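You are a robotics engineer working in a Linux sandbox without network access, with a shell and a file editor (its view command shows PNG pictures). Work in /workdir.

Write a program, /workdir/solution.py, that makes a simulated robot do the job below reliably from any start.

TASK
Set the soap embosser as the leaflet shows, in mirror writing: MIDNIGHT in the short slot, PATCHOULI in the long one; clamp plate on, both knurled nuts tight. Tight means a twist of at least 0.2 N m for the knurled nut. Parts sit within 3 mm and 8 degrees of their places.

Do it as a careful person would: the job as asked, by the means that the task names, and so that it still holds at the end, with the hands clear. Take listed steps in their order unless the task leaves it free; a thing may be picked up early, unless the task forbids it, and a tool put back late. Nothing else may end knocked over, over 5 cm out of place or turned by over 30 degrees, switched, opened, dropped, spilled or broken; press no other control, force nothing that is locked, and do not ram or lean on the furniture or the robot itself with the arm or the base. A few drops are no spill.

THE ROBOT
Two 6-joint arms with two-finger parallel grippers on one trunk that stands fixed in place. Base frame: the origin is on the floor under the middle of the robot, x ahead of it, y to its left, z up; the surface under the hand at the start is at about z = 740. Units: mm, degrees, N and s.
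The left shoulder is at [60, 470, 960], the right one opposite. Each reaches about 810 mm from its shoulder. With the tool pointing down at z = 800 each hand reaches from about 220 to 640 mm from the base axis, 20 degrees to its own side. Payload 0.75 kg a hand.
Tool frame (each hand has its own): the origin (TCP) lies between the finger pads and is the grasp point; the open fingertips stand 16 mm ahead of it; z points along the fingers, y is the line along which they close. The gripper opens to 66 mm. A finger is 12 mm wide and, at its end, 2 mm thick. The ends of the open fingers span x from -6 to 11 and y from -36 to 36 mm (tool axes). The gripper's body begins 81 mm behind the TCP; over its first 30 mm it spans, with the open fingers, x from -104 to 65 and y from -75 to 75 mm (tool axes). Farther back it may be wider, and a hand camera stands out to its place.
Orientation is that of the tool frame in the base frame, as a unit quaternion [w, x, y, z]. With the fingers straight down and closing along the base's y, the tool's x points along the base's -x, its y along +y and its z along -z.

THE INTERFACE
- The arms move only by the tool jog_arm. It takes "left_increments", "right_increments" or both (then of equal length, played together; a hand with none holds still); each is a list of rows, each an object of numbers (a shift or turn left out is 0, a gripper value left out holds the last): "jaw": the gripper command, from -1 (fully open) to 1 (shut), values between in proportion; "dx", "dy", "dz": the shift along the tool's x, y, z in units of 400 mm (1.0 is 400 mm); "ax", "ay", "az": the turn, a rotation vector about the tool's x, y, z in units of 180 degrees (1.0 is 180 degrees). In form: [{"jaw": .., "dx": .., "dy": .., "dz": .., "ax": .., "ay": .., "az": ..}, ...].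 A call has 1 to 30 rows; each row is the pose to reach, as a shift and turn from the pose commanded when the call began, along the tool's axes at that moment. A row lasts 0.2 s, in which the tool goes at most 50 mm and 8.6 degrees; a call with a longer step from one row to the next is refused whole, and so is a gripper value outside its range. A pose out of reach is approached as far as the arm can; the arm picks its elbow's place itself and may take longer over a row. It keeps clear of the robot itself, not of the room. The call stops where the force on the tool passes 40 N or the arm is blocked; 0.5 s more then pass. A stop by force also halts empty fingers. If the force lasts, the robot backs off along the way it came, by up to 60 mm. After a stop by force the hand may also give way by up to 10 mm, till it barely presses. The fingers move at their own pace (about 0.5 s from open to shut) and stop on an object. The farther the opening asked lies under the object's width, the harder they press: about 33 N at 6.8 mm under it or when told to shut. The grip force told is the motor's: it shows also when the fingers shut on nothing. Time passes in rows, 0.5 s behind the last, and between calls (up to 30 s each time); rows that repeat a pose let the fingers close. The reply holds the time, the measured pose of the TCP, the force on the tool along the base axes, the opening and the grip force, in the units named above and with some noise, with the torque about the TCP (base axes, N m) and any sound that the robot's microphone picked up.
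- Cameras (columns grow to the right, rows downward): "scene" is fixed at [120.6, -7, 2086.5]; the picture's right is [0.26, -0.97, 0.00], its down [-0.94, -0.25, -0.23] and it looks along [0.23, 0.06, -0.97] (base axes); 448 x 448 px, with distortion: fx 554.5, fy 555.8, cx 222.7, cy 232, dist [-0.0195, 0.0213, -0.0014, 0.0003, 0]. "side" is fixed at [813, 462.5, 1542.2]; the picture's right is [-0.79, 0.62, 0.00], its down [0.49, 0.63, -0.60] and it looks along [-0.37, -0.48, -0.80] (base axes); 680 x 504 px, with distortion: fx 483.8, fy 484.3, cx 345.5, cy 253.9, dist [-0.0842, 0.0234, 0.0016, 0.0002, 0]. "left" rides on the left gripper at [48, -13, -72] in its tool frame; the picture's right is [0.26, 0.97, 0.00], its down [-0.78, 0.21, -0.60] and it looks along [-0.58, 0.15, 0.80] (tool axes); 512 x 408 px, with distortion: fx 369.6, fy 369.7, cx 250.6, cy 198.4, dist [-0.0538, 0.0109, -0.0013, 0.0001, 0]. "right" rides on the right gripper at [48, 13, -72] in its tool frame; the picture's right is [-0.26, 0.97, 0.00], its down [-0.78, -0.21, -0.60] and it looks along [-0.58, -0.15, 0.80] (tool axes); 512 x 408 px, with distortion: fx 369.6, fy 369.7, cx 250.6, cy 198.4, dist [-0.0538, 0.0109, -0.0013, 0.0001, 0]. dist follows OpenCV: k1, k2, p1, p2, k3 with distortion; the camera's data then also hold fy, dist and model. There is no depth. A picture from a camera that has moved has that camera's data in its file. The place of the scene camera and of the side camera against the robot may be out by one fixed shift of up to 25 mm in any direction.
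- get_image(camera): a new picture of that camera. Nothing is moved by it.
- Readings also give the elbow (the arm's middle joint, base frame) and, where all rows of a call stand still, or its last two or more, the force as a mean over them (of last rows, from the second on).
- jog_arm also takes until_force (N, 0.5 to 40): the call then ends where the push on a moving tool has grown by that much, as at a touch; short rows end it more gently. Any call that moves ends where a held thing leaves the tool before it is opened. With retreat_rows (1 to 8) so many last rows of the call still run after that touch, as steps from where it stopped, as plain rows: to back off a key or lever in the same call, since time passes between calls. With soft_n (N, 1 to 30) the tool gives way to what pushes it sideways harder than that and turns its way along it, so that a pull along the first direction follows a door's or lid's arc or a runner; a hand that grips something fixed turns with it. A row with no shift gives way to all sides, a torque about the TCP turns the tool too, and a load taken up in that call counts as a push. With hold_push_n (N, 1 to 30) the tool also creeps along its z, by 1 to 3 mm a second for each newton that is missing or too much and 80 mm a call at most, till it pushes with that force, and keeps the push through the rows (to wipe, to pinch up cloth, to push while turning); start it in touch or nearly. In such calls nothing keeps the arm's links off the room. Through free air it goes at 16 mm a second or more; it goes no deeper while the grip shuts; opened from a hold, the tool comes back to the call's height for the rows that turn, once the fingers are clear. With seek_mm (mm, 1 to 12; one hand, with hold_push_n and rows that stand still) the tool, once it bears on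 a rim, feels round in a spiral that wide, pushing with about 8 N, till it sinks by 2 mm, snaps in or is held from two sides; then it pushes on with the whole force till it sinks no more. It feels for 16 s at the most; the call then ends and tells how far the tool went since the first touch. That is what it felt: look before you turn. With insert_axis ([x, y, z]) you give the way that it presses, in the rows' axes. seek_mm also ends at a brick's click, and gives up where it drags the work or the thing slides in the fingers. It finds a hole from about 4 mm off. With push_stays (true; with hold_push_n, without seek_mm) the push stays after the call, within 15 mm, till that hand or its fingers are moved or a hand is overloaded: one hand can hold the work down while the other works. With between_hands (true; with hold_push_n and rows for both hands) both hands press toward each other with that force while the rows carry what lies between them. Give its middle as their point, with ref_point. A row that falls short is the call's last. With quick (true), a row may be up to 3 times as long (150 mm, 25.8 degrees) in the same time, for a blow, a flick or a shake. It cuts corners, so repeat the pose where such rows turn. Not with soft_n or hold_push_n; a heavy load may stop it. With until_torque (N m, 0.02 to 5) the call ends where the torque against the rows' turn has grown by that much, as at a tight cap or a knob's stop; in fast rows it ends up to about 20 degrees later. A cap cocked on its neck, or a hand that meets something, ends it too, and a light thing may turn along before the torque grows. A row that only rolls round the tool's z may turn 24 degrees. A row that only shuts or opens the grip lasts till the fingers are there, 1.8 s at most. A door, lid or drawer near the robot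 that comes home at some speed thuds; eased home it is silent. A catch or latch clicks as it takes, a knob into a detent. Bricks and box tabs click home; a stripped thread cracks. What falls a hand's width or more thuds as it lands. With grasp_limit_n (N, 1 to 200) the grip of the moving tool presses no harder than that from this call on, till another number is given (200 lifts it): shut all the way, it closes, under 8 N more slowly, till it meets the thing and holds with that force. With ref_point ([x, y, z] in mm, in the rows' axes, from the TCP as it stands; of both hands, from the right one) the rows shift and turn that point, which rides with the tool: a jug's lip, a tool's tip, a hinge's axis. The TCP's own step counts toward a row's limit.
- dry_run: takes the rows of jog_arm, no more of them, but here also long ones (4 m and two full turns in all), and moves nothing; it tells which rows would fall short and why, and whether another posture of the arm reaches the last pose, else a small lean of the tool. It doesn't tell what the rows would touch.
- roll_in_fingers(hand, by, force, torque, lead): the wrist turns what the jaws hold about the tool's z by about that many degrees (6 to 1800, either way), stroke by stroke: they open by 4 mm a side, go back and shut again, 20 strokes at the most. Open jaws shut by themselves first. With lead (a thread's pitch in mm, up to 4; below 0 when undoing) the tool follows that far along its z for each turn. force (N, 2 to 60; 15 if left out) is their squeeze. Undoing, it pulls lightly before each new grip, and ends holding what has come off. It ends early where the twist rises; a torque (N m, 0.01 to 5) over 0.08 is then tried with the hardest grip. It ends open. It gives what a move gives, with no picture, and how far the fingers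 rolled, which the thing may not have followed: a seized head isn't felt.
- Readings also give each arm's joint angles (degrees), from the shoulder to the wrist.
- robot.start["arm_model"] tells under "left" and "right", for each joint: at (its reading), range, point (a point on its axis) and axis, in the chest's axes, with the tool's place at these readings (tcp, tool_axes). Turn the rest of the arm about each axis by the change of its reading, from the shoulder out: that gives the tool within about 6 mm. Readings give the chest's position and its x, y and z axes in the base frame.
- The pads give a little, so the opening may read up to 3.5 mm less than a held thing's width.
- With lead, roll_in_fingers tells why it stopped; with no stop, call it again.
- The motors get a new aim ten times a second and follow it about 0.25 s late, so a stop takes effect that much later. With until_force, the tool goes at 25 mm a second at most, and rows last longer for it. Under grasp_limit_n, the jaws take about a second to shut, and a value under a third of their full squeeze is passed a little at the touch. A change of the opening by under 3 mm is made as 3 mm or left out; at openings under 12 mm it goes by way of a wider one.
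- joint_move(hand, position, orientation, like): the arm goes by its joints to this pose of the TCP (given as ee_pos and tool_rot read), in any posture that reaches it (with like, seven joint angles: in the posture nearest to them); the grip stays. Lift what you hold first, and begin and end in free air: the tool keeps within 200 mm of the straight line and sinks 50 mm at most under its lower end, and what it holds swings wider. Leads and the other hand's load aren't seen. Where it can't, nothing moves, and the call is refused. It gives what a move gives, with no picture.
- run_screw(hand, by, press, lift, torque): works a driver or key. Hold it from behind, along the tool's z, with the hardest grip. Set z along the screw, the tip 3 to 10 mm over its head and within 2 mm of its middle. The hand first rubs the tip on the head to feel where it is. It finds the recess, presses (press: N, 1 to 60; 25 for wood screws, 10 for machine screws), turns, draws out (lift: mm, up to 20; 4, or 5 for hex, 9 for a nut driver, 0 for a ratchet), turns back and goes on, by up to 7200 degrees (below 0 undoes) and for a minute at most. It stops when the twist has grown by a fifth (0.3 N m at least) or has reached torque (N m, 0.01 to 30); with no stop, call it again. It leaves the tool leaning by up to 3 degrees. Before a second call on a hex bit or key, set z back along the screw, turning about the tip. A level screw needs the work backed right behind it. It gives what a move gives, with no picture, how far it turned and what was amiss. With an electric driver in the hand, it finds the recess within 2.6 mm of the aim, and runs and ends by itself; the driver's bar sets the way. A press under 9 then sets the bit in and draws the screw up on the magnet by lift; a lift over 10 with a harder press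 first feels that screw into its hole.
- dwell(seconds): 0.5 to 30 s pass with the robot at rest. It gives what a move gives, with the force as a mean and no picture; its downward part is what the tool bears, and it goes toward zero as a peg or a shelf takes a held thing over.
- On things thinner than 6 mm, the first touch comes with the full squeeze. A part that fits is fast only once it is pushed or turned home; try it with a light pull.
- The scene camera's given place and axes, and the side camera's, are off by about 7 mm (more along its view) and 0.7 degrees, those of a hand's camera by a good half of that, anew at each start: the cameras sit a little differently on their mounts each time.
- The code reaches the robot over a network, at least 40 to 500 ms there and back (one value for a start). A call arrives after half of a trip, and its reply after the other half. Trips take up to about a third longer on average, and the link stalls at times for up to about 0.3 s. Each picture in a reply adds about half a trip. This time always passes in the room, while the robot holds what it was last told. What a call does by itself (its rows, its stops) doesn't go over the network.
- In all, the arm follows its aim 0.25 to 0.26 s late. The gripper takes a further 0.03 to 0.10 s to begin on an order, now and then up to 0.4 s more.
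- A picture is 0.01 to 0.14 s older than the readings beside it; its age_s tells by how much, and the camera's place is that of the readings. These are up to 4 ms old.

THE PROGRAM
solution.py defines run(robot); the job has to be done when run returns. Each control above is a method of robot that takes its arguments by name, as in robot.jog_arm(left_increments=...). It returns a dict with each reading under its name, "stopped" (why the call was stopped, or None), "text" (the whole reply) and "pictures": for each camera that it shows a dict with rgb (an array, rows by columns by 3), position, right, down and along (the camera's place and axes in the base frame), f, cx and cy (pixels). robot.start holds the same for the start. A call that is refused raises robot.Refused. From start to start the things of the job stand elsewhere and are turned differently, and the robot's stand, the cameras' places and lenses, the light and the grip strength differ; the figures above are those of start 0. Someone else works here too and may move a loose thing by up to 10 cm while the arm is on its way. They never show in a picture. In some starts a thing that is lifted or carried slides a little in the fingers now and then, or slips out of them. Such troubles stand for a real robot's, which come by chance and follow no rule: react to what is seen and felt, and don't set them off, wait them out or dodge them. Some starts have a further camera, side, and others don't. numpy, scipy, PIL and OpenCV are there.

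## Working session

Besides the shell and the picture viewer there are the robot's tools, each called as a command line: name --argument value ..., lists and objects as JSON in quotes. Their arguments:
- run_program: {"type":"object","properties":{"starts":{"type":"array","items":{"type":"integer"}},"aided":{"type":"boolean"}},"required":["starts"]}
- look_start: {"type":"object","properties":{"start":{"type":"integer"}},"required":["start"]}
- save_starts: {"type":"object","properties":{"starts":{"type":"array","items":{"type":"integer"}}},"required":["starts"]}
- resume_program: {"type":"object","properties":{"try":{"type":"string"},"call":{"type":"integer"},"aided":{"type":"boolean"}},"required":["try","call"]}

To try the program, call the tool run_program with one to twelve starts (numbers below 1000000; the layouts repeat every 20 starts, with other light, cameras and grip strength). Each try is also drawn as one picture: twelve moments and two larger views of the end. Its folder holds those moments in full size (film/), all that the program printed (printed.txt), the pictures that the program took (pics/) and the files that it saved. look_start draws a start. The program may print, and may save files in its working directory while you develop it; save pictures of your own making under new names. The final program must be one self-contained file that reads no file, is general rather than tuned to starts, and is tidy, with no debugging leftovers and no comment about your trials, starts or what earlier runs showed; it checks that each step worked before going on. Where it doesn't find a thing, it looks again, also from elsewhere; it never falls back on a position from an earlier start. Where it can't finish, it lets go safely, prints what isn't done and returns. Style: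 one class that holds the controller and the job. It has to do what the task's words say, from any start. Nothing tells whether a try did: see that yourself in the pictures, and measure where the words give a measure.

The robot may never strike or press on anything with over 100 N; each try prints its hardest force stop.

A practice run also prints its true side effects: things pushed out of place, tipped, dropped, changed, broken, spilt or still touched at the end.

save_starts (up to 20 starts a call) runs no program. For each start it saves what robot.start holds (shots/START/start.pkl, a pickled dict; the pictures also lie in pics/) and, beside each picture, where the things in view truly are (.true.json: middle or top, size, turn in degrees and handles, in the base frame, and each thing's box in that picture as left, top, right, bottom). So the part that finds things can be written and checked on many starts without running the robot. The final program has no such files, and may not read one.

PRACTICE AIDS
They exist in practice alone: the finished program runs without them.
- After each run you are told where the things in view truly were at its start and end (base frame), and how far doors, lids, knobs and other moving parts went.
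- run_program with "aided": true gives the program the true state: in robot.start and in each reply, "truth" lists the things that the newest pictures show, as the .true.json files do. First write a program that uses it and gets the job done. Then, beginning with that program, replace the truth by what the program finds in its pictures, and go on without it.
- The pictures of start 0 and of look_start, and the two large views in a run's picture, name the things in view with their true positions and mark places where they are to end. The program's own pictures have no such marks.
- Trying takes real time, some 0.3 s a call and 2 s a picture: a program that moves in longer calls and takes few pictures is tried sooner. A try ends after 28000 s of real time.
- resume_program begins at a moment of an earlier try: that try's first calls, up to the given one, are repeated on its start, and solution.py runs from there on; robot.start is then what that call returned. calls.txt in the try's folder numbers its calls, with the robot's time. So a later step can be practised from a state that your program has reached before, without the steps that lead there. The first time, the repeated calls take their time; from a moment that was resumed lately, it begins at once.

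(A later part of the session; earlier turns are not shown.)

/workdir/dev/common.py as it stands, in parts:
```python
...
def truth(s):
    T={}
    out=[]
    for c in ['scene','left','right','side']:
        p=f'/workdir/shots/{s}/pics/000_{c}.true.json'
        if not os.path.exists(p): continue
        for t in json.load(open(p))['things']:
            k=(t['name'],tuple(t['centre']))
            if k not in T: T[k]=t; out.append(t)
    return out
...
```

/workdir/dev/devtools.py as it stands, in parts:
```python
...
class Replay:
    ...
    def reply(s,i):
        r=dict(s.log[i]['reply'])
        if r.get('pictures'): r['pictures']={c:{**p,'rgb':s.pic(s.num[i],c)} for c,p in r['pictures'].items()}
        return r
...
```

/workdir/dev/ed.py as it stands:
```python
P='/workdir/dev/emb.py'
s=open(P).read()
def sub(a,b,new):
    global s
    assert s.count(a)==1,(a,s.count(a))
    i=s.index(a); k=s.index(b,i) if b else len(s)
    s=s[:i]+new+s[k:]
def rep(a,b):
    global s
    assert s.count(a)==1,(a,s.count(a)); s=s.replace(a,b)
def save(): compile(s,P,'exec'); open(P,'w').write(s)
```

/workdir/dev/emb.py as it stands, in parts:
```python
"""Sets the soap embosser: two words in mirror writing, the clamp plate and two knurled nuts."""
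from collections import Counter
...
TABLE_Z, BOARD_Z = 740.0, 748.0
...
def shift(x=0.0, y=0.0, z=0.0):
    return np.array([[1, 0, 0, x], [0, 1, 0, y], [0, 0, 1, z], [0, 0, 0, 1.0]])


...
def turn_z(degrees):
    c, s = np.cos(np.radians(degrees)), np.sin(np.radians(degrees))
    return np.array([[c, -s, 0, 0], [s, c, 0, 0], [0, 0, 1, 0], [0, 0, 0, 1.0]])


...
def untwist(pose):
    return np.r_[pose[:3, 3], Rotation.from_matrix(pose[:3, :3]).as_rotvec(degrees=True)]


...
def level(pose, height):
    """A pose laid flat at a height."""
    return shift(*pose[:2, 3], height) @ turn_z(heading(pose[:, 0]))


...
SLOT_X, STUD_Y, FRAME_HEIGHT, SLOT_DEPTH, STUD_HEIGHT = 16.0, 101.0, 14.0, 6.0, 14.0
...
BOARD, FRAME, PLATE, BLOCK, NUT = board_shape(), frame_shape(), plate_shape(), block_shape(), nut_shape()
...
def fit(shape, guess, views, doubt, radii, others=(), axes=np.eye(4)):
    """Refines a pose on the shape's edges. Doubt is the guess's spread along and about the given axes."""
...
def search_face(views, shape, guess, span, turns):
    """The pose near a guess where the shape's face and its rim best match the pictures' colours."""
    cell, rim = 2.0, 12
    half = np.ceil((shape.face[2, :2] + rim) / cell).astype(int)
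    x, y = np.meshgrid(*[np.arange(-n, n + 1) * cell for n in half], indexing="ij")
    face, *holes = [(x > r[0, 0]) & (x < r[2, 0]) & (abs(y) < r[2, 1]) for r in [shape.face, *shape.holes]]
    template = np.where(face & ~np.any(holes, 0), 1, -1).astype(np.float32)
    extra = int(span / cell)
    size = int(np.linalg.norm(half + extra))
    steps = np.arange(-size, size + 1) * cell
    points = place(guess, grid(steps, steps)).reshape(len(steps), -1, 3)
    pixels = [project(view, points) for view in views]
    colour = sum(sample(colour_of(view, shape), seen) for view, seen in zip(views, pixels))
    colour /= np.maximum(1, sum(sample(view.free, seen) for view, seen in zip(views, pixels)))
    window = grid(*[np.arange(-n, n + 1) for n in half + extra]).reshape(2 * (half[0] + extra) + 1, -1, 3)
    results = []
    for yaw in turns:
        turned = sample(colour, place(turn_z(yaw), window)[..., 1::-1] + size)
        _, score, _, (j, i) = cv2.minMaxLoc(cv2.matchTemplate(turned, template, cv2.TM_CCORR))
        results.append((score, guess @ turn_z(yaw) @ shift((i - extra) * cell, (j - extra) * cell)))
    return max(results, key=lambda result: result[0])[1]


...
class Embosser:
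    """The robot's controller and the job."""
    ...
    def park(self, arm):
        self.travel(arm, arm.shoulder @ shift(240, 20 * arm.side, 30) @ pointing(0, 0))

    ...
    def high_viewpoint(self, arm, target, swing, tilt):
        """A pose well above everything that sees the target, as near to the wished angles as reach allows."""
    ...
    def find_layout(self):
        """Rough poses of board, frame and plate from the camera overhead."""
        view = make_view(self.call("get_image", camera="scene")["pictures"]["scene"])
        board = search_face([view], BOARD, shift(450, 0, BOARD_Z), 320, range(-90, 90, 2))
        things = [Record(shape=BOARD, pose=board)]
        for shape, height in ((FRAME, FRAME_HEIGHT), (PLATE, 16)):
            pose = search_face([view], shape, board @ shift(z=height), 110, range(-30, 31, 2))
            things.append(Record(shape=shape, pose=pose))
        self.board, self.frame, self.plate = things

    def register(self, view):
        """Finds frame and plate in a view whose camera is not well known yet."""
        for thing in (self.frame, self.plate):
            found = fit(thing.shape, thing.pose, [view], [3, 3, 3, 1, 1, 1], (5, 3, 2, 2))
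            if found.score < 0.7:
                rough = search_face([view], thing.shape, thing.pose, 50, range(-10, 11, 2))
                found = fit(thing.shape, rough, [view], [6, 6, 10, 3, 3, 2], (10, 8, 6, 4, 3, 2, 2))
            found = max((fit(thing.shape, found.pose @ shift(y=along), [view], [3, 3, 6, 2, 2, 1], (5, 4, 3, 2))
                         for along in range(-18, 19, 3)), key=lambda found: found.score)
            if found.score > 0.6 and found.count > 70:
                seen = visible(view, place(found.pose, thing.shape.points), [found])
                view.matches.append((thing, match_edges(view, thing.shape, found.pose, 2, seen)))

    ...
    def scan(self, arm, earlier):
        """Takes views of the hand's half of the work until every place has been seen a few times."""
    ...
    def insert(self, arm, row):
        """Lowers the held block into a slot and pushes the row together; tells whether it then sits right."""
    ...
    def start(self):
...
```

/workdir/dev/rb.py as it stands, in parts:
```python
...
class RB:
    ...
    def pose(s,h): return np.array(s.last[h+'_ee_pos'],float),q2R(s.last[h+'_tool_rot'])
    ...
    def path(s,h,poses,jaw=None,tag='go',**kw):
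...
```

View /workdir/v/a.png

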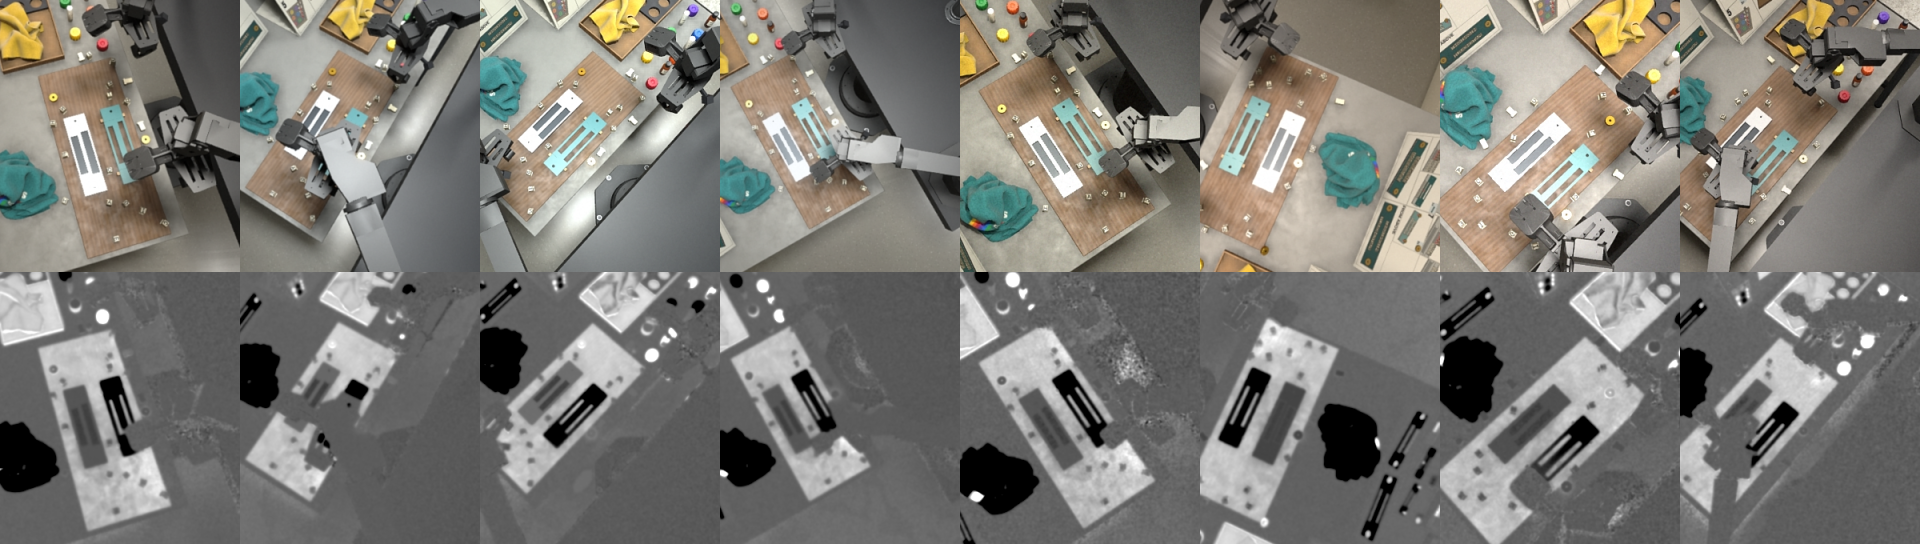

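```bash
cd /workdir; export OMP_NUM_THREADS=1; grep -n "search_face" dev/emb.py; cat > e.py <<'E'
import sys; sys.path.insert(0,'dev')
from ed import rep,sub,save
rep('''    """The pose near a guess where the shape's face and its rim best match the pictures' colours."""''',
    '''    """Finds where near a guess the shape's face and its rim best match the pictures' colours."""''')
rep('''        results.append((score, guess @ turn_z(yaw) @ shift((i - extra) * cell, (j - extra) * cell)))
    return max(results, key=lambda result: result[0])[1]''','''        pose = guess @ turn_z(yaw) @ shift((i - extra) * cell, (j - extra) * cell)
        results.append(Record(shape=shape, pose=pose, score=score / template.size))
    return max(results, key=lambda found: found.score)''')
sub('''        board = search_face([view], BOARD, shift(450, 0, BOARD_Z), 320''','''    def register(self''','''        layouts = []
        for landmark in (PLATE, BOARD):
            guess = search_face([view], landmark, shift(450, 0, BOARD_Z), 320, range(-90, 90, 2)).pose
            board = search_face([view], BOARD, guess, 100, range(-20, 21, 2))
            layouts.append([board] + [search_face([view], shape, board.pose @ shift(z=height), 110, range(-30, 31, 2))
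                                      for shape, height in ((FRAME, FRAME_HEIGHT), (PLATE, 16))])
        self.board, self.frame, self.plate = max(layouts, key=lambda things: sum(thing.score for thing in things))

''')
rep('''range(-10, 11, 2))
                found = fit(thing.shape, rough,''','''range(-10, 11, 2)).pose
                found = fit(thing.shape, rough,''')
save()
E
python3 e.py;  grep -n "search_face" dev/emb.py; grep -n "def pics" -A8 dev/dv.py; grep -n "def calls" -A5 dev/dv.py; sed -n '/    def refind/,/    def effort/p' dev/emb.py
```

```text
478:def search_face(views, shape, guess, span, turns):
869:        board = search_face([view], BOARD, shift(450, 0, BOARD_Z), 320, range(-90, 90, 2))
872:            pose = search_face([view], shape, board @ shift(z=height), 110, range(-30, 31, 2))
881:                rough = search_face([view], thing.shape, thing.pose, 50, range(-10, 11, 2))
1181:        guesses = [thing.pose] + [search_face(views, thing.shape, level(thing.pose, height), 130, range(-44, 45, 2))
478:def search_face(views, shape, guess, span, turns):
872:            guess = search_face([view], landmark, shift(450, 0, BOARD_Z), 320, range(-90, 90, 2)).pose
873:            board = search_face([view], BOARD, guess, 100, range(-20, 21, 2))
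874:            layouts.append([board] + [search_face([view], shape, board.pose @ shift(z=height), 110, range(-30, 31, 2))
883:                rough = search_face([view], thing.shape, thing.pose, 50, range(-10, 11, 2)).pose
1183:        guesses = [thing.pose] + [search_face(views, thing.shape, level(thing.pose, height), 130, range(-44, 45, 2))
47:def pics(run,calls,cols=3,scale=.8,box=None):
48-    r=Replay(run); b=r.data.get('base',0); idx=[i for i in r.num if i+1+b in calls] if not isinstance(calls,int) else list(r.num)[calls:]
49-    ims=[bright(np.ascontiguousarray(list(r.reply(i)['pictures'].values())[0]['rgb'][::-1,::-1,::-1])) for i in idx]
50-    if box: ims=[im[box[1]:box[3],box[0]:box[2]] for im in ims]
51-    mont(ims,'/workdir/v/a.png',cols,[i+1+b for i in idx],scale)
52-def calls(run,lo,hi):
53-    d=pickle.load(open(rundir(run)+'/log.pkl','rb')); b=d.get('base',0)
54-    for i,l in enumerate(d['log']):
55-        if lo<=i+1+b<=hi and l['name']!='get_image':
52:def calls(run,lo,hi):
53-    d=pickle.load(open(rundir(run)+'/log.pkl','rb')); b=d.get('base',0)
54-    for i,l in enumerate(d['log']):
55-        if lo<=i+1+b<=hi and l['name']!='get_image':
56-            r=l['reply']; n='left' if 'left_increments' in l['kw'] or l['kw'].get('hand')=='left' else 'right'
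57-            print(i+1+b,'/'.join(l['why'][-3:]),r['t'],n[0],r[n+'_ee_pos'],r[n+'_opening'],r[n+'_grasp_force'],r[n+'_contact_force'],r['stopped'] or '',*[x for x in r['text'].split('\n') if not x.startswith(('left','right','chest','t:'))])
    def refind(self, thing, view, reach=6, pose=None):
        """A thing as one near view shows it, about where it is believed to be or about another pose."""
        pose = thing.pose if pose is None else pose
        others = [other for other in without(self.obstacles(), thing, self.board) if apart(other.pose, pose) < 170]
        poses, steps = [swivelled(pose, yaw) for yaw in thing.shape.turns], np.arange(-reach, reach + 0.1, 0.5)
        guesses = search_edges(thing.shape, poses, grid(steps, steps), [view], others, 2)
        return max((judge(fit(thing.shape, guess, [view], [1.5, 1.5, 0.6, 1, 1, 5], (4, 3, 2), others), [view])
                    for guess in guesses), key=lambda found: found.score)

    def move_frame(self, pose):
        """Notes a new pose of the frame and of all that sits on it."""
        move = pose @ invert(self.frame.pose)
        for thing in self.fitted() + [self.plate] * self.plate_on:
            thing.pose = move @ thing.pose
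        self.frame.pose = pose

    def relocate(self, thing, views, heights, freedom):
        """Board, frame or plate as the views show it: where it was, or else where its colours lead."""
        others = without([self.frame, self.plate], thing) + self.fitted()
        guesses = [thing.pose] + [search_face(views, thing.shape, level(thing.pose, height), 130, range(-44, 45, 2))
                                  for height in heights]
        doubt = [6, 6, 2 * freedom, freedom, freedom, 3]
        return max((fit(thing.shape, level(guess, guess[2, 3] if freedom > 1 else heights[0]), views, doubt,
                        (14, 10, 7, 5, 3, 2), others) for guess in guesses), key=lambda found: found.score).pose

    def look_again(self):
        """Looks all over the work once more and finds everything anew."""
        views, self.scans = [], self.scans + 1
        for arm in self.arms.values():
            self.use(arm)
            views += self.scan(arm, views)
        board = self.relocate(self.board, views, [BOARD_Z], 0.01)
        self.battens.pose, self.board.pose = board @ invert(self.board.pose) @ self.battens.pose, board
        if self.plate_on:
            plate = self.relocate(self.plate, views, [BOARD_Z + FRAME_HEIGHT + PLATE_THICKNESS], 0.01)
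            self.move_frame(plate @ shift(z=-PLATE_THICKNESS))
        else:
            self.plate.pose = self.relocate(self.plate, views, BOARD_Z + np.array([6, 18, 34]), 5)
            self.move_frame(self.relocate(self.frame, views, [BOARD_Z + FRAME_HEIGHT], 0.01))
        aligned = [view for view in views if self.align(view)]
        views = aligned if len(aligned) > 0.7 * len(views) else views
        for arm in self.arms.values():
            if arm.nut and not self.stays_on(arm, views):
                arm.nut = None
        for row, blocks in self.rows.items():
            for index in range(0 if self.plate_on else len(blocks)):
                if not self.stays_set(row, index, views):
                    self.loose += blocks[index:]
                    del blocks[index:]
                    break
        self.survey(views)

    # Planning how to take a thing.

    def effort(self, arm, thing, pose, grip, things=None):
```

```bash
cd /workdir; export OMP_NUM_THREADS=1; cat > e.py <<'E'
import sys; sys.path.insert(0,'dev')
from ed import rep,sub,save
rep('''        guesses = [thing.pose] + [search_face(views, thing.shape, level(thing.pose, height), 130, range(-44, 45, 2))
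                                  for height in heights]''','''        guesses = [thing.pose] + [search_face(views, thing.shape, level(thing.pose, height), 130,
                                              range(-44, 45, 2)).pose for height in heights]''')
save()
E
python3 e.py; cat > dev/laytest.py <<'E'
import sys; sys.path.insert(0,'/workdir/dev')
from emb import *; import common, glob, os, pickle, time, devtools
def test(tag,pic,s):
    j=Embosser.__new__(Embosser); j.call=lambda *a,**k:{'pictures':{'scene':pic}}; j.note=lambda *a:None
    t=time.time(); j.find_layout()
    tr=[t for t in common.truth(s%20) if t['name']=='clamp plate'][0]['centre']
    e=np.linalg.norm(j.plate.pose[:2,3]-tr[:2]); rel=[untwist(invert(j.board.pose)@x.pose)[[0,1,5]].round() for x in (j.frame,j.plate)]
    return tag,round(e),[round(x.score,2) for x in (j.board,j.frame,j.plate)],np.r_[rel].ravel().astype(int).tolist(),round(time.time()-t,1)
R=[]
for d in sorted(glob.glob('/workdir/runs/0[12]*')):
    if not os.path.exists(d+'/log.pkl'): continue
    try: r=devtools.Replay(d)
    except Exception as e: continue
    for i in r.num:
        p=r.reply(i)['pictures']
        if 'scene' in p: R.append(test(os.path.basename(d),p['scene'],int(d.split('start')[1])))
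        break
print(len(R)); 
for r in sorted(R,key=lambda r:sum(r[2]))[:4]+sorted(R,key=lambda r:-r[1])[:3]: print(*r)
print(np.min([r[3] for r in R],0),np.max([r[3] for r in R],0))
R=[test(s,common.start(s)['pictures']['scene'],s) for s in sorted(map(int,os.listdir('/workdir/shots')))]
print(len(R))
for r in sorted(R,key=lambda r:-r[1])[:8]: print(*r)
E
python3 dev/laytest.py 2>&1 | tail -22 | cut -c1-150
```

```text
0
Traceback (most recent call last):
  File "/workdir/dev/laytest.py", line 20, in <module>
    print(np.min([r[3] for r in R],0),np.max([r[3] for r in R],0))
          ~~~~~~^^^^^^^^^^^^^^^^^^^^^
ValueError: zero-size array to reduction operation minimum which has no identity
```

```bash
cd /workdir; sed -n '/^class Replay/,/^def /p' dev/devtools.py | head -50; sed -n '/^def rundir/,+3p;/^def viewat/,+8p' dev/dv.py dev/devtools.py
```

```text
class Replay:
    "gives back the recorded replies in order"
    class Refused(Exception): pass
    def __init__(s,run):
        s.dir=rundir(run); s.data=pickle.load(open(s.dir+'/log.pkl','rb')); s.log=s.data['log']; s.i=0
        s.start=s.data['start']
        nums=sorted(int(os.path.basename(f).split('_')[0]) for f in glob.glob(s.dir+'/pics/*.png')); nums=[n for n in nums if n>0]
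        s.num=dict(zip([i for i,l in enumerate(s.log) if l['name']=='get_image'],nums))
        for c,p in s.start['pictures'].items(): p['rgb']=s.pic(0,c)
    def pic(s,n,c): return np.ascontiguousarray(cv2.imread(f'{s.dir}/pics/{n:03d}_{c}.png')[...,::-1])
    def reply(s,i):
        r=dict(s.log[i]['reply'])
        if r.get('pictures'): r['pictures']={c:{**p,'rgb':s.pic(s.num[i],c)} for c,p in r['pictures'].items()}
        return r
    def __getattr__(s,name):
        if name.startswith('__'): raise AttributeError(name)
        def f(**kw):
            if s.i>=len(s.log): raise EOFError
            if s.strict:
                assert s.log[s.i]['name']==name,(s.i,s.log[s.i]['name'],name)
                s.i+=1; return s.reply(s.i-1)
            k=s.i
            while k<len(s.log) and s.log[k]['name']!='get_image': k+=1
            if name=='get_image':
                if k>=len(s.log): raise EOFError
                s.i=k+1; return s.reply(k)
            k-=1
            while s.log[k]['name']=='get_image': k-=1
            return s.reply(k)
        return f
    strict=False

import io
def _shapes():
def viewat(run,call,ck=None):
    "the view that a recorded try took at a call"
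    r=Replay(run); base=r.data.get('base',0); cks=sorted(int(f.split('_')[-1][:-4]) for f in glob.glob(r.dir+'/ck_*.pkl'))
    j=undump(r.dir+'/ck_%d.pkl'%(ck or max([c for c in cks if c<call] or cks[:1])))
    for l in r.log[:call-base]: j.readings.update(l['reply'])
    j.robot=Record(get_image=lambda camera:r.reply(call-base-1))
    return j,j.look(j.arms[r.log[call-base-1]['kw']['camera']])
def bright(im): return (255*(im/max(np.percentile(im,99),1)).clip(0,1)**.6).astype(np.uint8)
def pics(run,calls,cols=3,scale=.8,box=None):
def rundir(run):
    return sorted(glob.glob(f'/workdir/runs/{run}'))[0]
class Replay:
    "gives back the recorded replies in order"
```

```bash
cd /workdir; export OMP_NUM_THREADS=1; sed -i 's/devtools.Replay(d)/devtools.Replay(os.path.basename(d))/' dev/laytest.py; python3 dev/laytest.py 2>&1 | tail -22 | cut -c1-150
```

```text
[ WARN:0@36.915] global loadsave.cpp:275 findDecoder imread_('/workdir/runs/018_start16/pics/000_left.png'): can't open/read file: check file path/int
[ WARN:0@36.917] global loadsave.cpp:275 findDecoder imread_('/workdir/runs/019_start16/pics/000_left.png'): can't open/read file: check file path/int
[ WARN:0@36.919] global loadsave.cpp:275 findDecoder imread_('/workdir/runs/020_start16/pics/000_left.png'): can't open/read file: check file path/int
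36
024_start39 6 [0.4, 0.67, 0.52] [50, -6, 0, -64, -2, 0] 1.5
024_start21 14 [0.34, 0.61, 0.8] [46, 2, 0, -64, 12, 0] 1.6
024_start29 11 [0.34, 0.61, 0.81] [44, 2, 0, -64, -8, 0] 1.6
014_start6 22 [0.44, 0.73, 0.61] [50, 0, 0, -60, 2, 0] 1.7
016_start14 28 [0.39, 0.67, 0.78] [50, 2, 0, -64, -4, 0] 1.6
023_start14 28 [0.39, 0.67, 0.77] [50, 2, 0, -64, -4, 0] 1.6
024_start27 28 [0.42, 0.74, 0.84] [50, 0, 0, -62, -2, 0] 1.6
[ 44  -6   0 -64  -8   0] [ 50   6   0 -60  12   0]
60
121 427 [0.37, 0.57, 0.24] [-93, -29, -30, -129, -52, -30] 1.4
14 28 [0.23, 0.68, 0.76] [50, -2, 0, -64, -6, 0] 1.7
106 28 [0.16, 0.62, 0.76] [53, 14, 4, -62, 6, 0] 1.6
9 27 [0.4, 0.66, 0.81] [48, 2, 0, -62, 2, 0] 1.5
100 27 [0.3, 0.61, 0.31] [46, 2, 0, -64, -8, 0] 1.5
112 23 [0.21, 0.64, 0.68] [48, 2, 0, -68, 4, 0] 1.6
115 23 [0.26, 0.65, 0.46] [46, 4, 0, -64, 0, 0] 1.5
122 23 [0.26, 0.59, 0.45] [52, -4, 0, -66, -6, 0] 1.3
```

```bash
cd /workdir; export OMP_NUM_THREADS=1; cat > e.py <<'E'
import sys; sys.path.insert(0,'dev')
from ed import rep,sub,save
rep('''            poses = [self.high_viewpoint(arm, middle, swing, tilt) for swing, tilt in angles]
''','''            poses = [self.high_viewpoint(arm, middle, swing, tilt) for swing, tilt in angles]
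            poses = [pose for pose in poses if pose is not None]
''')
rep('''            views += self.scan(arm, views)
            self.park(arm)
''','''            if not any(view.matches for view in views if view.arm is arm):
                raise RuntimeError("the frame and the plate were not seen")
            views += self.scan(arm, views)
            self.park(arm)
''')
save()
E
python3 e.py; sed -n '/    def effort/,/    # Handling/p;/    def set_aside/,/    # The letters/p' dev/emb.py | head -130; sed -n '/    def next_block/,/    def on_frame/p' dev/emb.py; grep -n "hemmed\|TROUBLE\|aside" runs/024_start39/notes.txt | head -20 | cut -c1-140;  grep -n "hemmed\|TROUBLE\|aside" runs/024_start29/notes.txt | head -20 | cut -c1-140
```

```text
    def effort(self, arm, thing, pose, grip, things=None):
        """How awkward it is to take or to leave a thing at a pose with a grip, among the present or other things."""
        tool = pose @ invert(grip)
        q = self.solve(arm, tool)
        if leeway(q) < 2 or tool[2, 2] > -0.6:
            return np.inf
        if min(leeway(self.solve(arm, above)) for above in (backed_off(tool, 38), shift(z=45) @ tool)) < 0:
            return np.inf
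        narrow = hand_points(min(width_along(thing.shape, grip[1]) + 8, FULL_OPENING))
        points = [place(backed_off(tool, way), hand)
                  for way, hand in ((0, narrow), (14, narrow), (38, hand_points(FULL_OPENING)))]
        failures = sum(np.linalg.norm(untwist(invert(tool) @ other)) < 20 for other in self.mishaps)
        return (self.crowding(np.vstack(points), things or without(self.obstacles(), thing))
                + max(0, 14 - leeway(q)) / 3.5 + 4 * (1 + tool[2, 2]) + 5 * failures)

    def grasps(self, thing, pose, patience, wanted, skews=(0,), things=None):
        """The ways to take a thing that lies at a pose, the easiest first. The fingers square up a small skew."""
        found = []
        neighbours = [other for other in without(self.loose + self.fitted(), thing) if apart(other.pose, pose) < 35]
        for closing in thing.shape.closings:
            for tilt in self.TILTS if abs(pose[2, :3] @ closing) < 0.3 else ():
                grip = grip_on(thing.shape, pose, closing, tilt)
                pads = place(pose @ invert(grip), hand_points(width_along(thing.shape, closing) - 4)[:len(FINGER_POINTS)])
                pinching = 15 * any(distance(pads, other).min() < 0 for other in neighbours)
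                for arm, skew in product(self.arms.values(), skews):
                    cost = wanted(arm, grip) + 2 * abs(closing[2]) + abs(skew) / 4
                    if cost < patience:
                        cost += self.effort(arm, thing, swivelled(pose, skew), grip, things) + pinching
                    if cost < patience:
                        found.append(Record(cost=cost, arm=arm, grip=grip, tilt=tilt, skew=skew, stop=None))
        return sorted(found, key=lambda grasp: grasp.cost)

    def free_spots(self, thing):
        """Places on the board to set something down for a new grip, with their costs, the best first."""
        local = grid(range(-96, 97, 8), range(-248, 249, 8), [8])
        points = place(self.board.pose, local)
        room = np.min([distance(points, other) for other in without(self.obstacles(), thing, self.board)], 0)
        costs = (45 - room.clip(0, 45)) / 12 + np.hypot(points[:, 0] - 340, points[:, 1] - 40) / 70
        spots = []
        for i in np.argsort(costs):
            if room[i] > 21 and all(np.linalg.norm(points[i] - point) > 36 for _, point in spots):
                spots.append((costs[i], points[i]))
        return spots[:14]

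    def plan(self, thing, wanted, stop_counts=(0, 1, 2)):
        """The first move of the shortest way that ends with a wanted grip on a thing.

        At the last stop the thing stands upright, at an earlier one it lies as it does now.
        What is upside down is only laid on its side."""
        spots, attitudes = self.free_spots(thing), {1: np.eye(4), 2: np.eye(4)}
        if thing.pose[2, 2] < -0.7:
            wanted, stop_counts, attitudes = lambda arm, grip: 0, [1], {1: turn_y(90)}
        elif thing.pose[2, 2] < 0.7:
            attitudes[2][:3, :3] = thing.pose[:3, :3]

        def best_grasp(pose, stops):
            key = (pose.round(2).tobytes(), stops)
            if key not in known and stops:
                grasps = self.grasps(thing, pose, patience,
                                     lambda arm, grip: 0 if attitudes[stops][2, :3] @ grip[2, :3] < -0.6 else np.inf,
                                     (0, -20, 20) if pose is thing.pose and patience > 10 else (0,))
                known[key] = None
                for grasp in grasps[:24]:
                    cost, grasp.stop = best_stop(grasp.arm, grasp.grip, stops)
                    grasp.cost += cost
                    if grasp.cost < (known[key].cost if known[key] else np.inf):
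                        known[key] = grasp
            elif key not in known:
                known[key] = [*self.grasps(thing, pose, patience, wanted), None][0]
            return known[key]

        def best_stop(arm, grip, stops):
            key = (arm.name, grip[:3, :3].round(2).tobytes(), stops)
            if key not in known:
                known[key] = np.inf, None
                for penalty, (x, y, _) in spots:
                    for yaw in range(0, 360, 20) if penalty + 5 * stops < known[key][0] else ():
                        stop = resting(thing.shape, turn_z(yaw) @ attitudes[stops], x, y, BOARD_Z)
                        rest = leeway(self.solve(arm, stop @ invert(grip))) > 4 and best_grasp(stop, stops - 1)
                        if rest and penalty + rest.cost < known[key][0]:
                            effort = self.effort(arm, thing, stop, grip)
                            if effort < min(patience, known[key][0] - penalty - rest.cost):
                                known[key] = penalty + rest.cost + effort, stop
            return known[key]

        for patience in (8, 20, 60):
            known = {}
            for count in stop_counts:
                if best_grasp(thing.pose, count):
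                    return best_grasp(thing.pose, count)
        raise RuntimeError("no way to take it was found")

    # Taking and leaving things.

    def set_jaws(self, arm, opening, **options):
        self.play(arm, [arm.command] * 2, opening, **options)

    def confirm(self, thing, view):
        """Takes over a thing's pose from a near view, and its letter too if that is clear."""
        found = self.refind(thing, view)
        self.note("confirm", found.score, found.count, reading(found), untwist(invert(thing.pose) @ found.pose))
        if found.score < 0.4:
            self.lost.append(thing.pose[:3, 3])
            raise RuntimeError("it is not where it should be")
        thing.pose = found.pose
        if reading(found):
            thing.letters = found.letters

    def approach(self, thing, grasp):
        self.use(grasp.arm)
        self.attempt = swivelled(thing.pose, grasp.skew) @ invert(grasp.grip)
        self.travel(grasp.arm, backed_off(self.attempt, 38), opening=FULL_OPENING)
        self.confirm(thing, self.look(grasp.arm))

    def pick(self, thing, grasp):
        arm = grasp.arm
        thing.pose = swivelled(thing.pose, grasp.skew)
        grip = grip_on(thing.shape, thing.pose, grasp.grip[1, :3], grasp.tilt)
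        tool, tip = thing.pose @ invert(grip), shift(*TIP)
        self.slide(arm, backed_off(tool, 20), opening=width_along(thing.shape, grip[1]) + 8 + abs(grasp.skew) / 3)
        self.settle(arm, backed_off(tool, 20), [1.5, 1, 2, 2, 2, 2], tip, 2)
        self.slide(arm, tool)
        self.settle(arm, tool, [1.2, 1, 1.2, 2, 2, 2], tip, 2)
        self.note("at", untwist(invert(tool) @ self.tool(arm)))
        self.set_jaws(arm, 0)
        if not -5 < self.opening(arm) - width_along(thing.shape, grip[1]) < 2.5:
            raise RuntimeError("the fingers did not close on it")
        arm.held, arm.source, arm.grip = thing, thing.pose, invert(self.tool(arm)) @ thing.pose
        arm.grip = shift(arm.grip[0, 3] - grip[0, 3], 0, arm.grip[2, 3] - grip[2, 3]) @ grip
        self.slide(arm, shift(z=45) @ tool, pace=15)
    def next_block(self, letter):
        """The handiest block with this letter, or else one whose letter has not been seen yet."""
        blocks = [thing for thing in self.loose if thing.shape is BLOCK]
        for thing in blocks:
            if not reading(thing) and upright(thing) and letter not in map(reading, blocks):
                vars(thing).update(vars(self.inspect(thing, [])))
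        choices = [thing for thing in blocks if reading(thing) == letter]
        choices = choices or [thing for thing in blocks if not reading(thing) and not upright(thing)]
        if not choices:
            raise RuntimeError("no block with that letter was found")
        return max(choices, key=lambda thing: upright(thing) + thing.merit / 10)

    def set_letter(self, row):
        """Brings a row's next block into its slot, standing it up or turning it on the way if need be."""
        letter = WORDS[row][len(self.rows[row])]
        self.clear(self.frame)
        for thing in filter(self.hemmed_in, list(self.loose)):
            self.set_aside(thing)
        for _ in range(20):
            thing = self.next_block(letter)
            known = reading(thing)
            flips = [180 * thing.letters[LETTERS.index(letter)].argmax()] if known and known not in "HINO" else [0, 180]
            grasp = self.plan(thing, self.setting_cost(row, thing, flips), (0, 1, 2) if known else (1, 2))
            self.note("plan", letter, known, upright(thing), grasp.arm.name, grasp.tilt, grasp.cost, grasp.stop is not None)
            self.approach(thing, grasp)
            if reading(thing) != known:
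                continue
            if grasp.stop is not None:
                self.pick(thing, grasp)
                self.put_down(grasp.arm, grasp.stop)
                continue
            if grasp.grip[1, 1] < 0:
                thing.pose, thing.letters = thing.pose @ turn_z(180), thing.letters[:, ::-1]
                grasp.grip = grasp.grip @ turn_z(180)
            self.pick(thing, grasp)
            if self.insert(grasp.arm, row):
                return
            source = grasp.arm.source
            self.use(grasp.arm)
            self.travel(grasp.arm, backed_off(thing.pose @ invert(grasp.grip), 38), opening=FULL_OPENING)
            self.pick(thing, grasp)
            self.put_down(grasp.arm, source)
        raise RuntimeError("it took too many moves")

    # The plate.

    def on_frame(self, height=0.0):
5:83 hemmed n [417.0 -157.4 755.9] 0.05 0.05
6:83 hemmed L [426.6 -95.3 762.0] 0.00 0.00
7:83 hemmed A [595.8 220.3 754.3] 0.09 0.09
8:83 hemmed C [538.2 203.1 762.2] 0.00 0.00
9:83 hemmed G [384.4 230.1 762.0] 0.00 0.00
10:83 hemmed D [509.4 234.4 762.4] 0.00 0.00
11:83 hemmed T [559.5 60.2 761.9] 0.47 6.45
12:83 hemmed I [453.5 270.8 762.2] 0.00 0.00
13:83 hemmed ? [617.5 15.0 747.2] 60 60
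14:83 hemmed U [593.5 -46.8 754.0] 2.93 2.90
15:83 hemmed ? [603.6 126.2 749.3] 1.06 1.06
36:123 hemmed n [417.0 -157.4 755.9] 0.05 0.05
37:123 hemmed L [426.6 -95.3 762.0] 0.00 0.00
38:123 hemmed A [595.8 220.3 754.3] 0.09 0.09
39:123 hemmed C [538.2 203.1 762.2] 0.00 0.00
40:123 hemmed G [384.4 230.1 762.0] 0.00 0.00
41:123 hemmed D [509.4 234.4 762.4] 0.00 0.00
42:123 hemmed T [559.5 60.2 761.9] 0.47 7.42
43:123 hemmed I [453.5 270.8 762.2] 0.00 0.00
44:123 hemmed ? [617.5 15.0 747.2] 60 60
5:90 hemmed n [621.7 40.5 755.5] 6.02 60
11:109 hemmed O [644.6 96.9 753.8] 4.34 60
18:128 hemmed D [560.2 204.3 762.1] 0.00 0.00
19:128 hemmed H [501.9 257.3 762.2] 0.00 0.00
20:128 hemmed M [620.6 -33.3 761.9] 2.73 2.73
21:128 hemmed T [450.9 220.1 761.8] 0.00 0.00
22:128 hemmed ? [665.8 259.3 748.0] 0.95 0.95
23:128 hemmed L [550.1 -160.7 761.8] 0.09 0.09
43:172 hemmed n [421.6 -107.8 755.6] 0.18 0.18
44:172 hemmed O [482.7 -114.9 761.6] 0.00 0.00
45:172 hemmed D [560.2 204.3 762.1] 0.00 0.00
46:172 hemmed H [501.9 257.3 762.2] 0.00 0.00
47:172 hemmed T [450.9 220.1 761.8] 0.00 0.00
48:172 hemmed ? [665.8 259.3 748.0] 0.95 0.95
49:172 hemmed L [550.1 -160.7 761.8] 0.09 0.09
64:189 hemmed n [421.6 -107.8 755.6] 0.18 0.18
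65:189 hemmed O [482.7 -114.9 761.6] 0.00 0.00
66:189 hemmed D [560.2 204.3 762.1] 0.00 0.00
67:189 hemmed H [501.9 257.3 762.2] 0.00 0.00
68:189 hemmed T [450.9 220.1 761.8] 0.00 0.00
```

```bash
cd /workdir; sed -n '/    def put_down/,/    def in_slot/p' dev/emb.py; for r in 024_start39 024_start29; do echo $r; grep -v " hemmed " runs/$r/notes.txt | grep -n "TROUBLE\|STEP\|found \|plan" | head -32 | cut -c1-110; done
```

```text
    def put_down(self, arm, pose):
        thing = arm.held
        self.travel(arm, shift(z=35) @ pose @ invert(arm.grip))
        self.check_grip(arm)
        tool = pose @ invert(arm.grip)
        self.slide(arm, shift(z=4) @ tool)
        self.settle(arm, shift(z=4) @ tool, [2, 2, 1, 2, 2, 4], arm.grip, 2)
        self.slide(arm, shift(z=-0.5) @ tool, pace=4, free=False)
        view = self.release(arm)
        thing.pose = shift(*thing.pose[:2, 3] - pose[:2, 3]) @ pose
        self.confirm(thing, view)

    def free_hand(self, arm):
        """Puts back what a hand holds, lets go of what it grips and draws it out of the work."""
        if not arm.in_step:
            self.resync(arm)
        if arm.held and self.opening(arm) > 4:
            tool = shift(z=1) @ arm.source @ invert(arm.grip)
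            self.travel(arm, shift(z=35) @ tool)
            self.slide(arm, tool, free=False)
            self.release(arm)
        elif arm.held:
            self.lost += [point * [1, 1, 0] + [0, 0, BOARD_Z] for point in (arm.source[:3, 3], self.tool(arm)[:3, 3])]
        arm.held = None
        if self.tool(arm)[2, 3] < 815:
            self.set_jaws(arm, self.opening(arm) + 10)
            self.slide(arm, backed_off(self.tool(arm), 40))
        self.set_jaws(arm, FULL_OPENING)
        self.park(arm)

    def set_aside(self, thing):
        grasp = self.plan(thing, lambda arm, grip: 0, (1, 2))
        self.approach(thing, grasp)
        self.pick(thing, grasp)
        self.put_down(grasp.arm, grasp.stop)

    def clear(self, base):
        """Sets aside whatever lies loose on the frame or on the plate."""
        for thing in sorted(self.loose, key=lambda thing: -thing.pose[1, 3]):
            if (abs(place(invert(base.pose), thing.pose[:3, 3])[:2]) < base.shape.face[2, :2]).all():
                self.set_aside(thing)

    def hemmed_in(self, thing):
        """Whether a thing is much easier to take now than it will be with the frame filled."""
        if reading(thing) == SPARE or distance(thing.pose[None, :3, 3], self.frame)[0] > 110:
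            return False
        filled = [self.board, self.battens, self.frame] + [Record(shape=PLATE, pose=self.on_frame())] * (thing.shape is NUT)
        filled += [Record(shape=BLOCK, pose=self.in_slot(row, y)) for row in WORDS for y in range(-56, 57, 14)]
        now, later = (min([grasp.cost for grasp in self.grasps(thing, thing.pose, 60, lambda *_: 0, things=things)] + [60])
                      for things in (None, filled))
        self.note("hemmed", reading(thing) or "?n"[thing.shape is NUT], thing.pose[:3, 3], now, later)
        return now < 20 and later > now + 10

    # Setting the letters.

    def in_slot(self, row, y, height=0.0):
024_start39
5:83 plan M M True right 0 3.11 True
12:105 plan M M True left 34 0.70 False
25:123 plan I I True left 28 3.55 False
52:173 plan D D True left 28 0.47 False
65:192 plan N None False right 0 8.47 True
71:209 plan N None False right 45 5.95 True
77:226 plan N N True left 34 1.16 False
79:229 TROUBLE no way to take it was found
84:286 found nut nut L A C G H T E I N ? U O P ? ?
86:286 plan N N True left 34 6.15 False
88:289 plan N None False right 0 9.29 True
96:308 plan N None False right 45 6.34 True
102:328 TROUBLE no way to take it was found
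107:388 found nut nut L A C G H T E I N ? U O P T ?
109:388 plan N N True left 34 6.15 False
111:390 TROUBLE no way to take it was found
116:465 found nut nut L A C G H T E I N ? U O P T ?
118:465 plan N N True right 0 2.80 True
124:480 plan N N True left 28 0.67 False
138:501 plan I I True left 28 0.47 False
151:527 plan G G True left 20 0.24 False
164:546 plan H H True left 20 0.24 False
178:567 plan T T True left 12 3.79 False
192:589 plan P P True right 0 2.80 True
200:606 plan P P True left 28 0.49 False
214:627 plan A A True left -12 3.24 True
220:644 plan A A True left 28 0.47 False
233:663 plan T T True left 20 9.10 True
240:678 plan T T True left 20 0.39 False
253:697 plan C C True left 12 2.23 False
269:723 TROUBLE no way to take it was found
283:784 found nut nut L E ? U O ?
024_start29
16:128 plan M M True right -45 11.48 True
22:150 plan M M True left 34 2.29 False
35:172 plan I I True left 34 2.34 False
49:189 plan D D True left 0 4.49 True
56:206 plan D D True left 34 0.68 False
69:230 plan N N True right 34 6.28 True
77:246 plan N N True left 34 0.68 False
91:272 plan I I True right 34 6.26 True
97:290 plan I I True left 34 0.68 False
110:310 plan G G True left 34 0.68 False
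124:328 plan H H True left 28 0.47 False
137:352 plan T T True left 28 0.47 False
151:373 plan P P True right 34 6.26 True
158:389 plan P P True left 34 0.68 False
171:411 plan A A True left 34 0.68 False
184:430 plan T T True right 34 6.45 True
190:449 plan T T True left 34 0.76 False
204:472 plan C C True left 0 3.27 True
210:490 plan C C True left 28 0.47 False
226:517 plan H None False left -28 10.46 True
233:532 plan H None False left 50 5.91 True
241:550 plan H H True left 28 0.47 False
255:570 plan O O True right 28 7.93 True
263:589 plan O O True left 28 0.47 False
276:615 TROUBLE no way to take it was found
292:679 found nut E nut ? U L
294:679 TROUBLE no way to take it was found
310:743 found nut E nut ? U L
312:743 TROUBLE no way to take it was found
328:798 found nut E nut ? U L
330:798 TROUBLE no way to take it was found
346:858 found nut E nut ? U L
```

```bash
cd /workdir; export OMP_NUM_THREADS=1; awk '($1>=186 && $1<=230)||($1>=322&&$1<=329)||($1>=386&&$1<=391)||($1>=720 && $1<=724)' runs/024_start39/notes.txt | grep -v "hemmed [A-Zn]" | cut -c1-120 | head -48; python3 -c "
import sys; sys.path.insert(0,'dev'); import common
for s in (19,9):
  print(s,[(t['name'][7],*map(int,t['centre']),int(t['yaw']),t['tilt']) for t in common.truth(s) if t['centre'][0]>580])"; ls runs/024_start39/ck* | tr '\n' ' ' | sed 's/runs.024_start39.//g'
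```

```text
186 over -18.00 -21.30 [17.7 0.3 9.9 0.2 -0.0 0.0]
187 down [18.0 0.3 0.5 -0.1 0.1 0.1]
188 pushed [21.8 1.0 0.6 0.0 -0.0 0.2]
192 frame 0.95 91 [0.0 0.0 -0.1 0.0 0.0 0.0] [0.1 0.4 0.2 0.2 0.3 0.1]
192 sits D 0.78 49 0.91 0.91 -0.37 [0.0 0.3 0.1 0.2 0.6 -0.3]
192 CHECK letter 4 of MIDNIGHT
192 hemmed ? [617.5 15.0 747.2] 60 60
192 hemmed ? [603.6 126.2 749.3] 1.06 1.06
192 plan N None False right 0 8.47 True
195 confirm 0.70 54 None [-0.1 -0.8 0.7 -0.1 -0.3 -0.2]
197 at [-0.2 0.3 -0.4 -0.1 -0.1 -0.0]
200 grip 13.00 0.60 35 [-0.4 0.1 0.2 0.0 -0.9 0.0]
203 grip 13.00 0.64 35 [0.1 0.0 -0.2 0.0 0.2 0.0]
209 confirm 0.78 54 None [-0.0 -0.7 0.6 -0.0 0.1 -0.3]
209 plan N None False right 45 5.95 True
212 confirm 0.63 67 None [-0.0 0.8 0.4 0.3 -0.0 0.2]
215 at [-0.2 0.3 0.6 -0.0 0.2 0.1]
218 grip 13.00 0.71 27 [-0.2 0.1 0.0 -0.0 -0.6 0.0]
220 grip 13.00 0.80 28 [-0.1 0.0 0.4 0.1 -1.0 0.1]
226 confirm 0.78 71 N [0.1 0.5 0.1 -0.0 -0.6 -0.2]
226 plan N N True left 34 1.16 False
229 confirm 0.71 66 M [-0.5 -0.5 0.2 -0.1 -0.3 -0.4]
229 TROUBLE no way to take it was found
229 CHECK trouble
328 confirm 0.75 71 T [-0.6 0.7 0.1 -0.3 -0.6 0.6]
328 TROUBLE no way to take it was found
328 CHECK trouble
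388 found nut nut L A C G H T E I N ? U O P T ?
388 CHECK letter 4 of MIDNIGHT
388 hemmed ? [617.7 15.1 747.1] 60 60
388 hemmed ? [603.1 126.7 749.8] 0.87 0.87
388 plan N N True left 34 6.15 False
390 confirm 0.67 69 M [-0.3 -0.1 -0.1 -0.3 0.1 0.1]
390 TROUBLE no way to take it was found
390 CHECK trouble
723 frame 0.92 114 [0.1 -0.0 0.0 0.0 -0.0 0.1] [0.1 0.5 0.3 0.2 0.3 0.1]
723 sits C 0.53 50 0.80 0.80 2.26 [0.0 -0.3 -0.1 -0.1 -0.3 -0.3]
723 CHECK letter 5 of PATCHOULI
723 hemmed ? [617.5 15.0 747.4] 60 60
723 hemmed ? [603.0 126.7 749.9] 0.88 0.88
723 TROUBLE no way to take it was found
723 CHECK trouble
19 [('h', 600, 129, 749, 75, 90), ('a', 592, 223, 754, -161, 0), ('h', 592, 309, 754, 144, 0), ('u', 592, -44, 754, -83, 0)]
9 [('m', 616, -28, 762, 50, 0), ('g', 581, 311, 762, 55, 0), ('h', 656, 265, 748, 104, 97), ('o', 638, 103, 754, -176, 0)]
ck_0.pkl ck_1045.pkl ck_1111.pkl ck_1167.pkl ck_123.pkl ck_173.pkl ck_192.pkl ck_229.pkl ck_286.pkl ck_328.pkl ck_388.pkl ck_390.pkl ck_465.pkl ck_501.pkl ck_527.pkl ck_546.pkl ck_567.pkl ck_589.pkl ck_627.pkl ck_663.pkl ck_697.pkl ck_723.pkl ck_784.pkl ck_83.pkl ck_850.pkl ck_916.pkl ck_978.pkl 
```

```bash
cd /workdir; export OMP_NUM_THREADS=1; sed -n '/^def read_letter/,/^def blank_out/p' dev/emb.py | grep -v '^$'; sed -n '/^def draw/,+8p;/^def crop/,+5p;/^def mont/,+2p' dev/dv.py | cut -c1-170
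```

```text
def read_letter(pose, views):
    """How well each letter matches a block's top, as the block stands and half turned; None if unseen."""
    steps = np.arange(-7, 7.1, 0.25)
    points = place(pose, grid(steps, steps, [BLOCK_HEIGHT / 2])).reshape(len(steps), -1, 3)
    scores, weights = [], []
    for view in views:
        ray = place(invert(pose), view.camera[:3, 3]) - [0, 0, BLOCK_HEIGHT / 2]
        facing, pixels = ray[2] / np.linalg.norm(ray), project(view, points)
        if facing > 0.45 and sample(view.free, pixels[8:-8, 8:-8]).min() > 0.5:
            dark = -sample(view.image, pixels).mean(2)
            scores.append([[cv2.matchTemplate(np.ascontiguousarray(dark[::way, ::way]),
                                              letter_template(letter, way * ray[:2] / ray[2]),
                                              cv2.TM_CCOEFF_NORMED).max() for way in (1, -1)] for letter in LETTERS])
            weights.append(facing ** 3 / np.linalg.norm(ray))
    return np.average(scores, 0, weights) if scores else None
def tint(thing, views):
    """The share of a block's or nut's picture that has its colour, ivory or brass, or that glares."""
    heights = (-9, -4, 1, 6) if thing.shape is BLOCK else (-2, 2)
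    inside, right, count = place(thing.pose, grid((-5, 0, 5), (-5, 0, 5), heights)), 0, 5
    for view in views:
        pixels = project(view, inside)
        red, yellow, free = [sample(layer, pixels) for layer in (view.red, view.yellow, view.free)]
        ivory = (red > -0.04) & (red < 0.125) & (yellow > 0.06) & (yellow < 0.4)
        glare = sample(view.image, pixels).min(-1) > 215
        right += (free * (glare | (ivory if thing.shape is BLOCK else yellow > 0.35))).sum()
        count += free.sum()
    return right / count
def judge(thing, views):
    """Reads a found thing's letter and rates, from 0 to 1, how sure it is to be what it seems."""
    thing.letters = read_letter(thing.pose, views) if thing.shape is BLOCK else None
    likeness = tint(thing, views) / 0.6
    if thing.shape is BLOCK and upright(thing):
        likeness = 0.7 * min(1, likeness) if thing.letters is None else (thing.letters.max() - 0.25) / 0.6
    thing.merit = thing.score * min(1, likeness) * min(1, thing.count / 60)
    return thing
def upright(thing):
    return thing.pose[2, 2] > 0.94
def reading(thing):
    """The letter that a block has clearly been read as, if any."""
    if thing.letters is None:
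        return None
    second, best = np.sort(thing.letters.max(1))[-2:]
    return LETTERS[thing.letters.max(1).argmax()] if best > max(0.72, second + 0.015) else None
def blank_out(view, points, margin):
def draw(v,things=(),z=1,box=None,mask=True,hide=True):
    im=v.image[...,::-1].copy()
    if mask: im[v.free<.5]=im[v.free<.5]*.8+[50,0,0]
    x0,y0,x1,y1=box or (0,0,im.shape[1],im.shape[0])
    im=cv2.warpAffine(im,np.array([[z,0,(-x0+.5)*z-.5],[0,z,(-y0+.5)*z-.5]],float),(int((x1-x0)*z),int((y1-y0)*z)),flags=cv2.INTER_CUBIC).clip(0,255).astype(np.uint8)
    for t in things:
        P=place(t.pose,t.shape.points); P=P[visible(v,P,[t] if hide else [])]
        if len(P):
            for p in (project(v,P)-[x0,y0]+.5)*z-.5: cv2.circle(im,tuple(int(round(a*8)) for a in p),6 if z<3 else 10,(0,0,255),-1,cv2.LINE_AA,3)
def crop(v,X,things=(),r=22,size=220,**kw):
    c=project(v,np.array(X,float)); h=r*370/np.linalg.norm(v.camera[:3,3]-X)
    return draw(v,things,size/2/h,(c[0]-h,c[1]-h,c[0]+h,c[1]+h),**kw)[:size-1,:size-1]
def scat(x,y,c=None,title='',size=(210,260),yl=None):
    x=np.asarray(x,float); y=np.asarray(y,float); W,H=size; im=np.full((H,W,3),255,np.uint8)
    x0,x1=x.min()-1e-6,x.max()+1e-6; y0,y1=yl or (y.min()-1e-6,y.max()+1e-6)
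```

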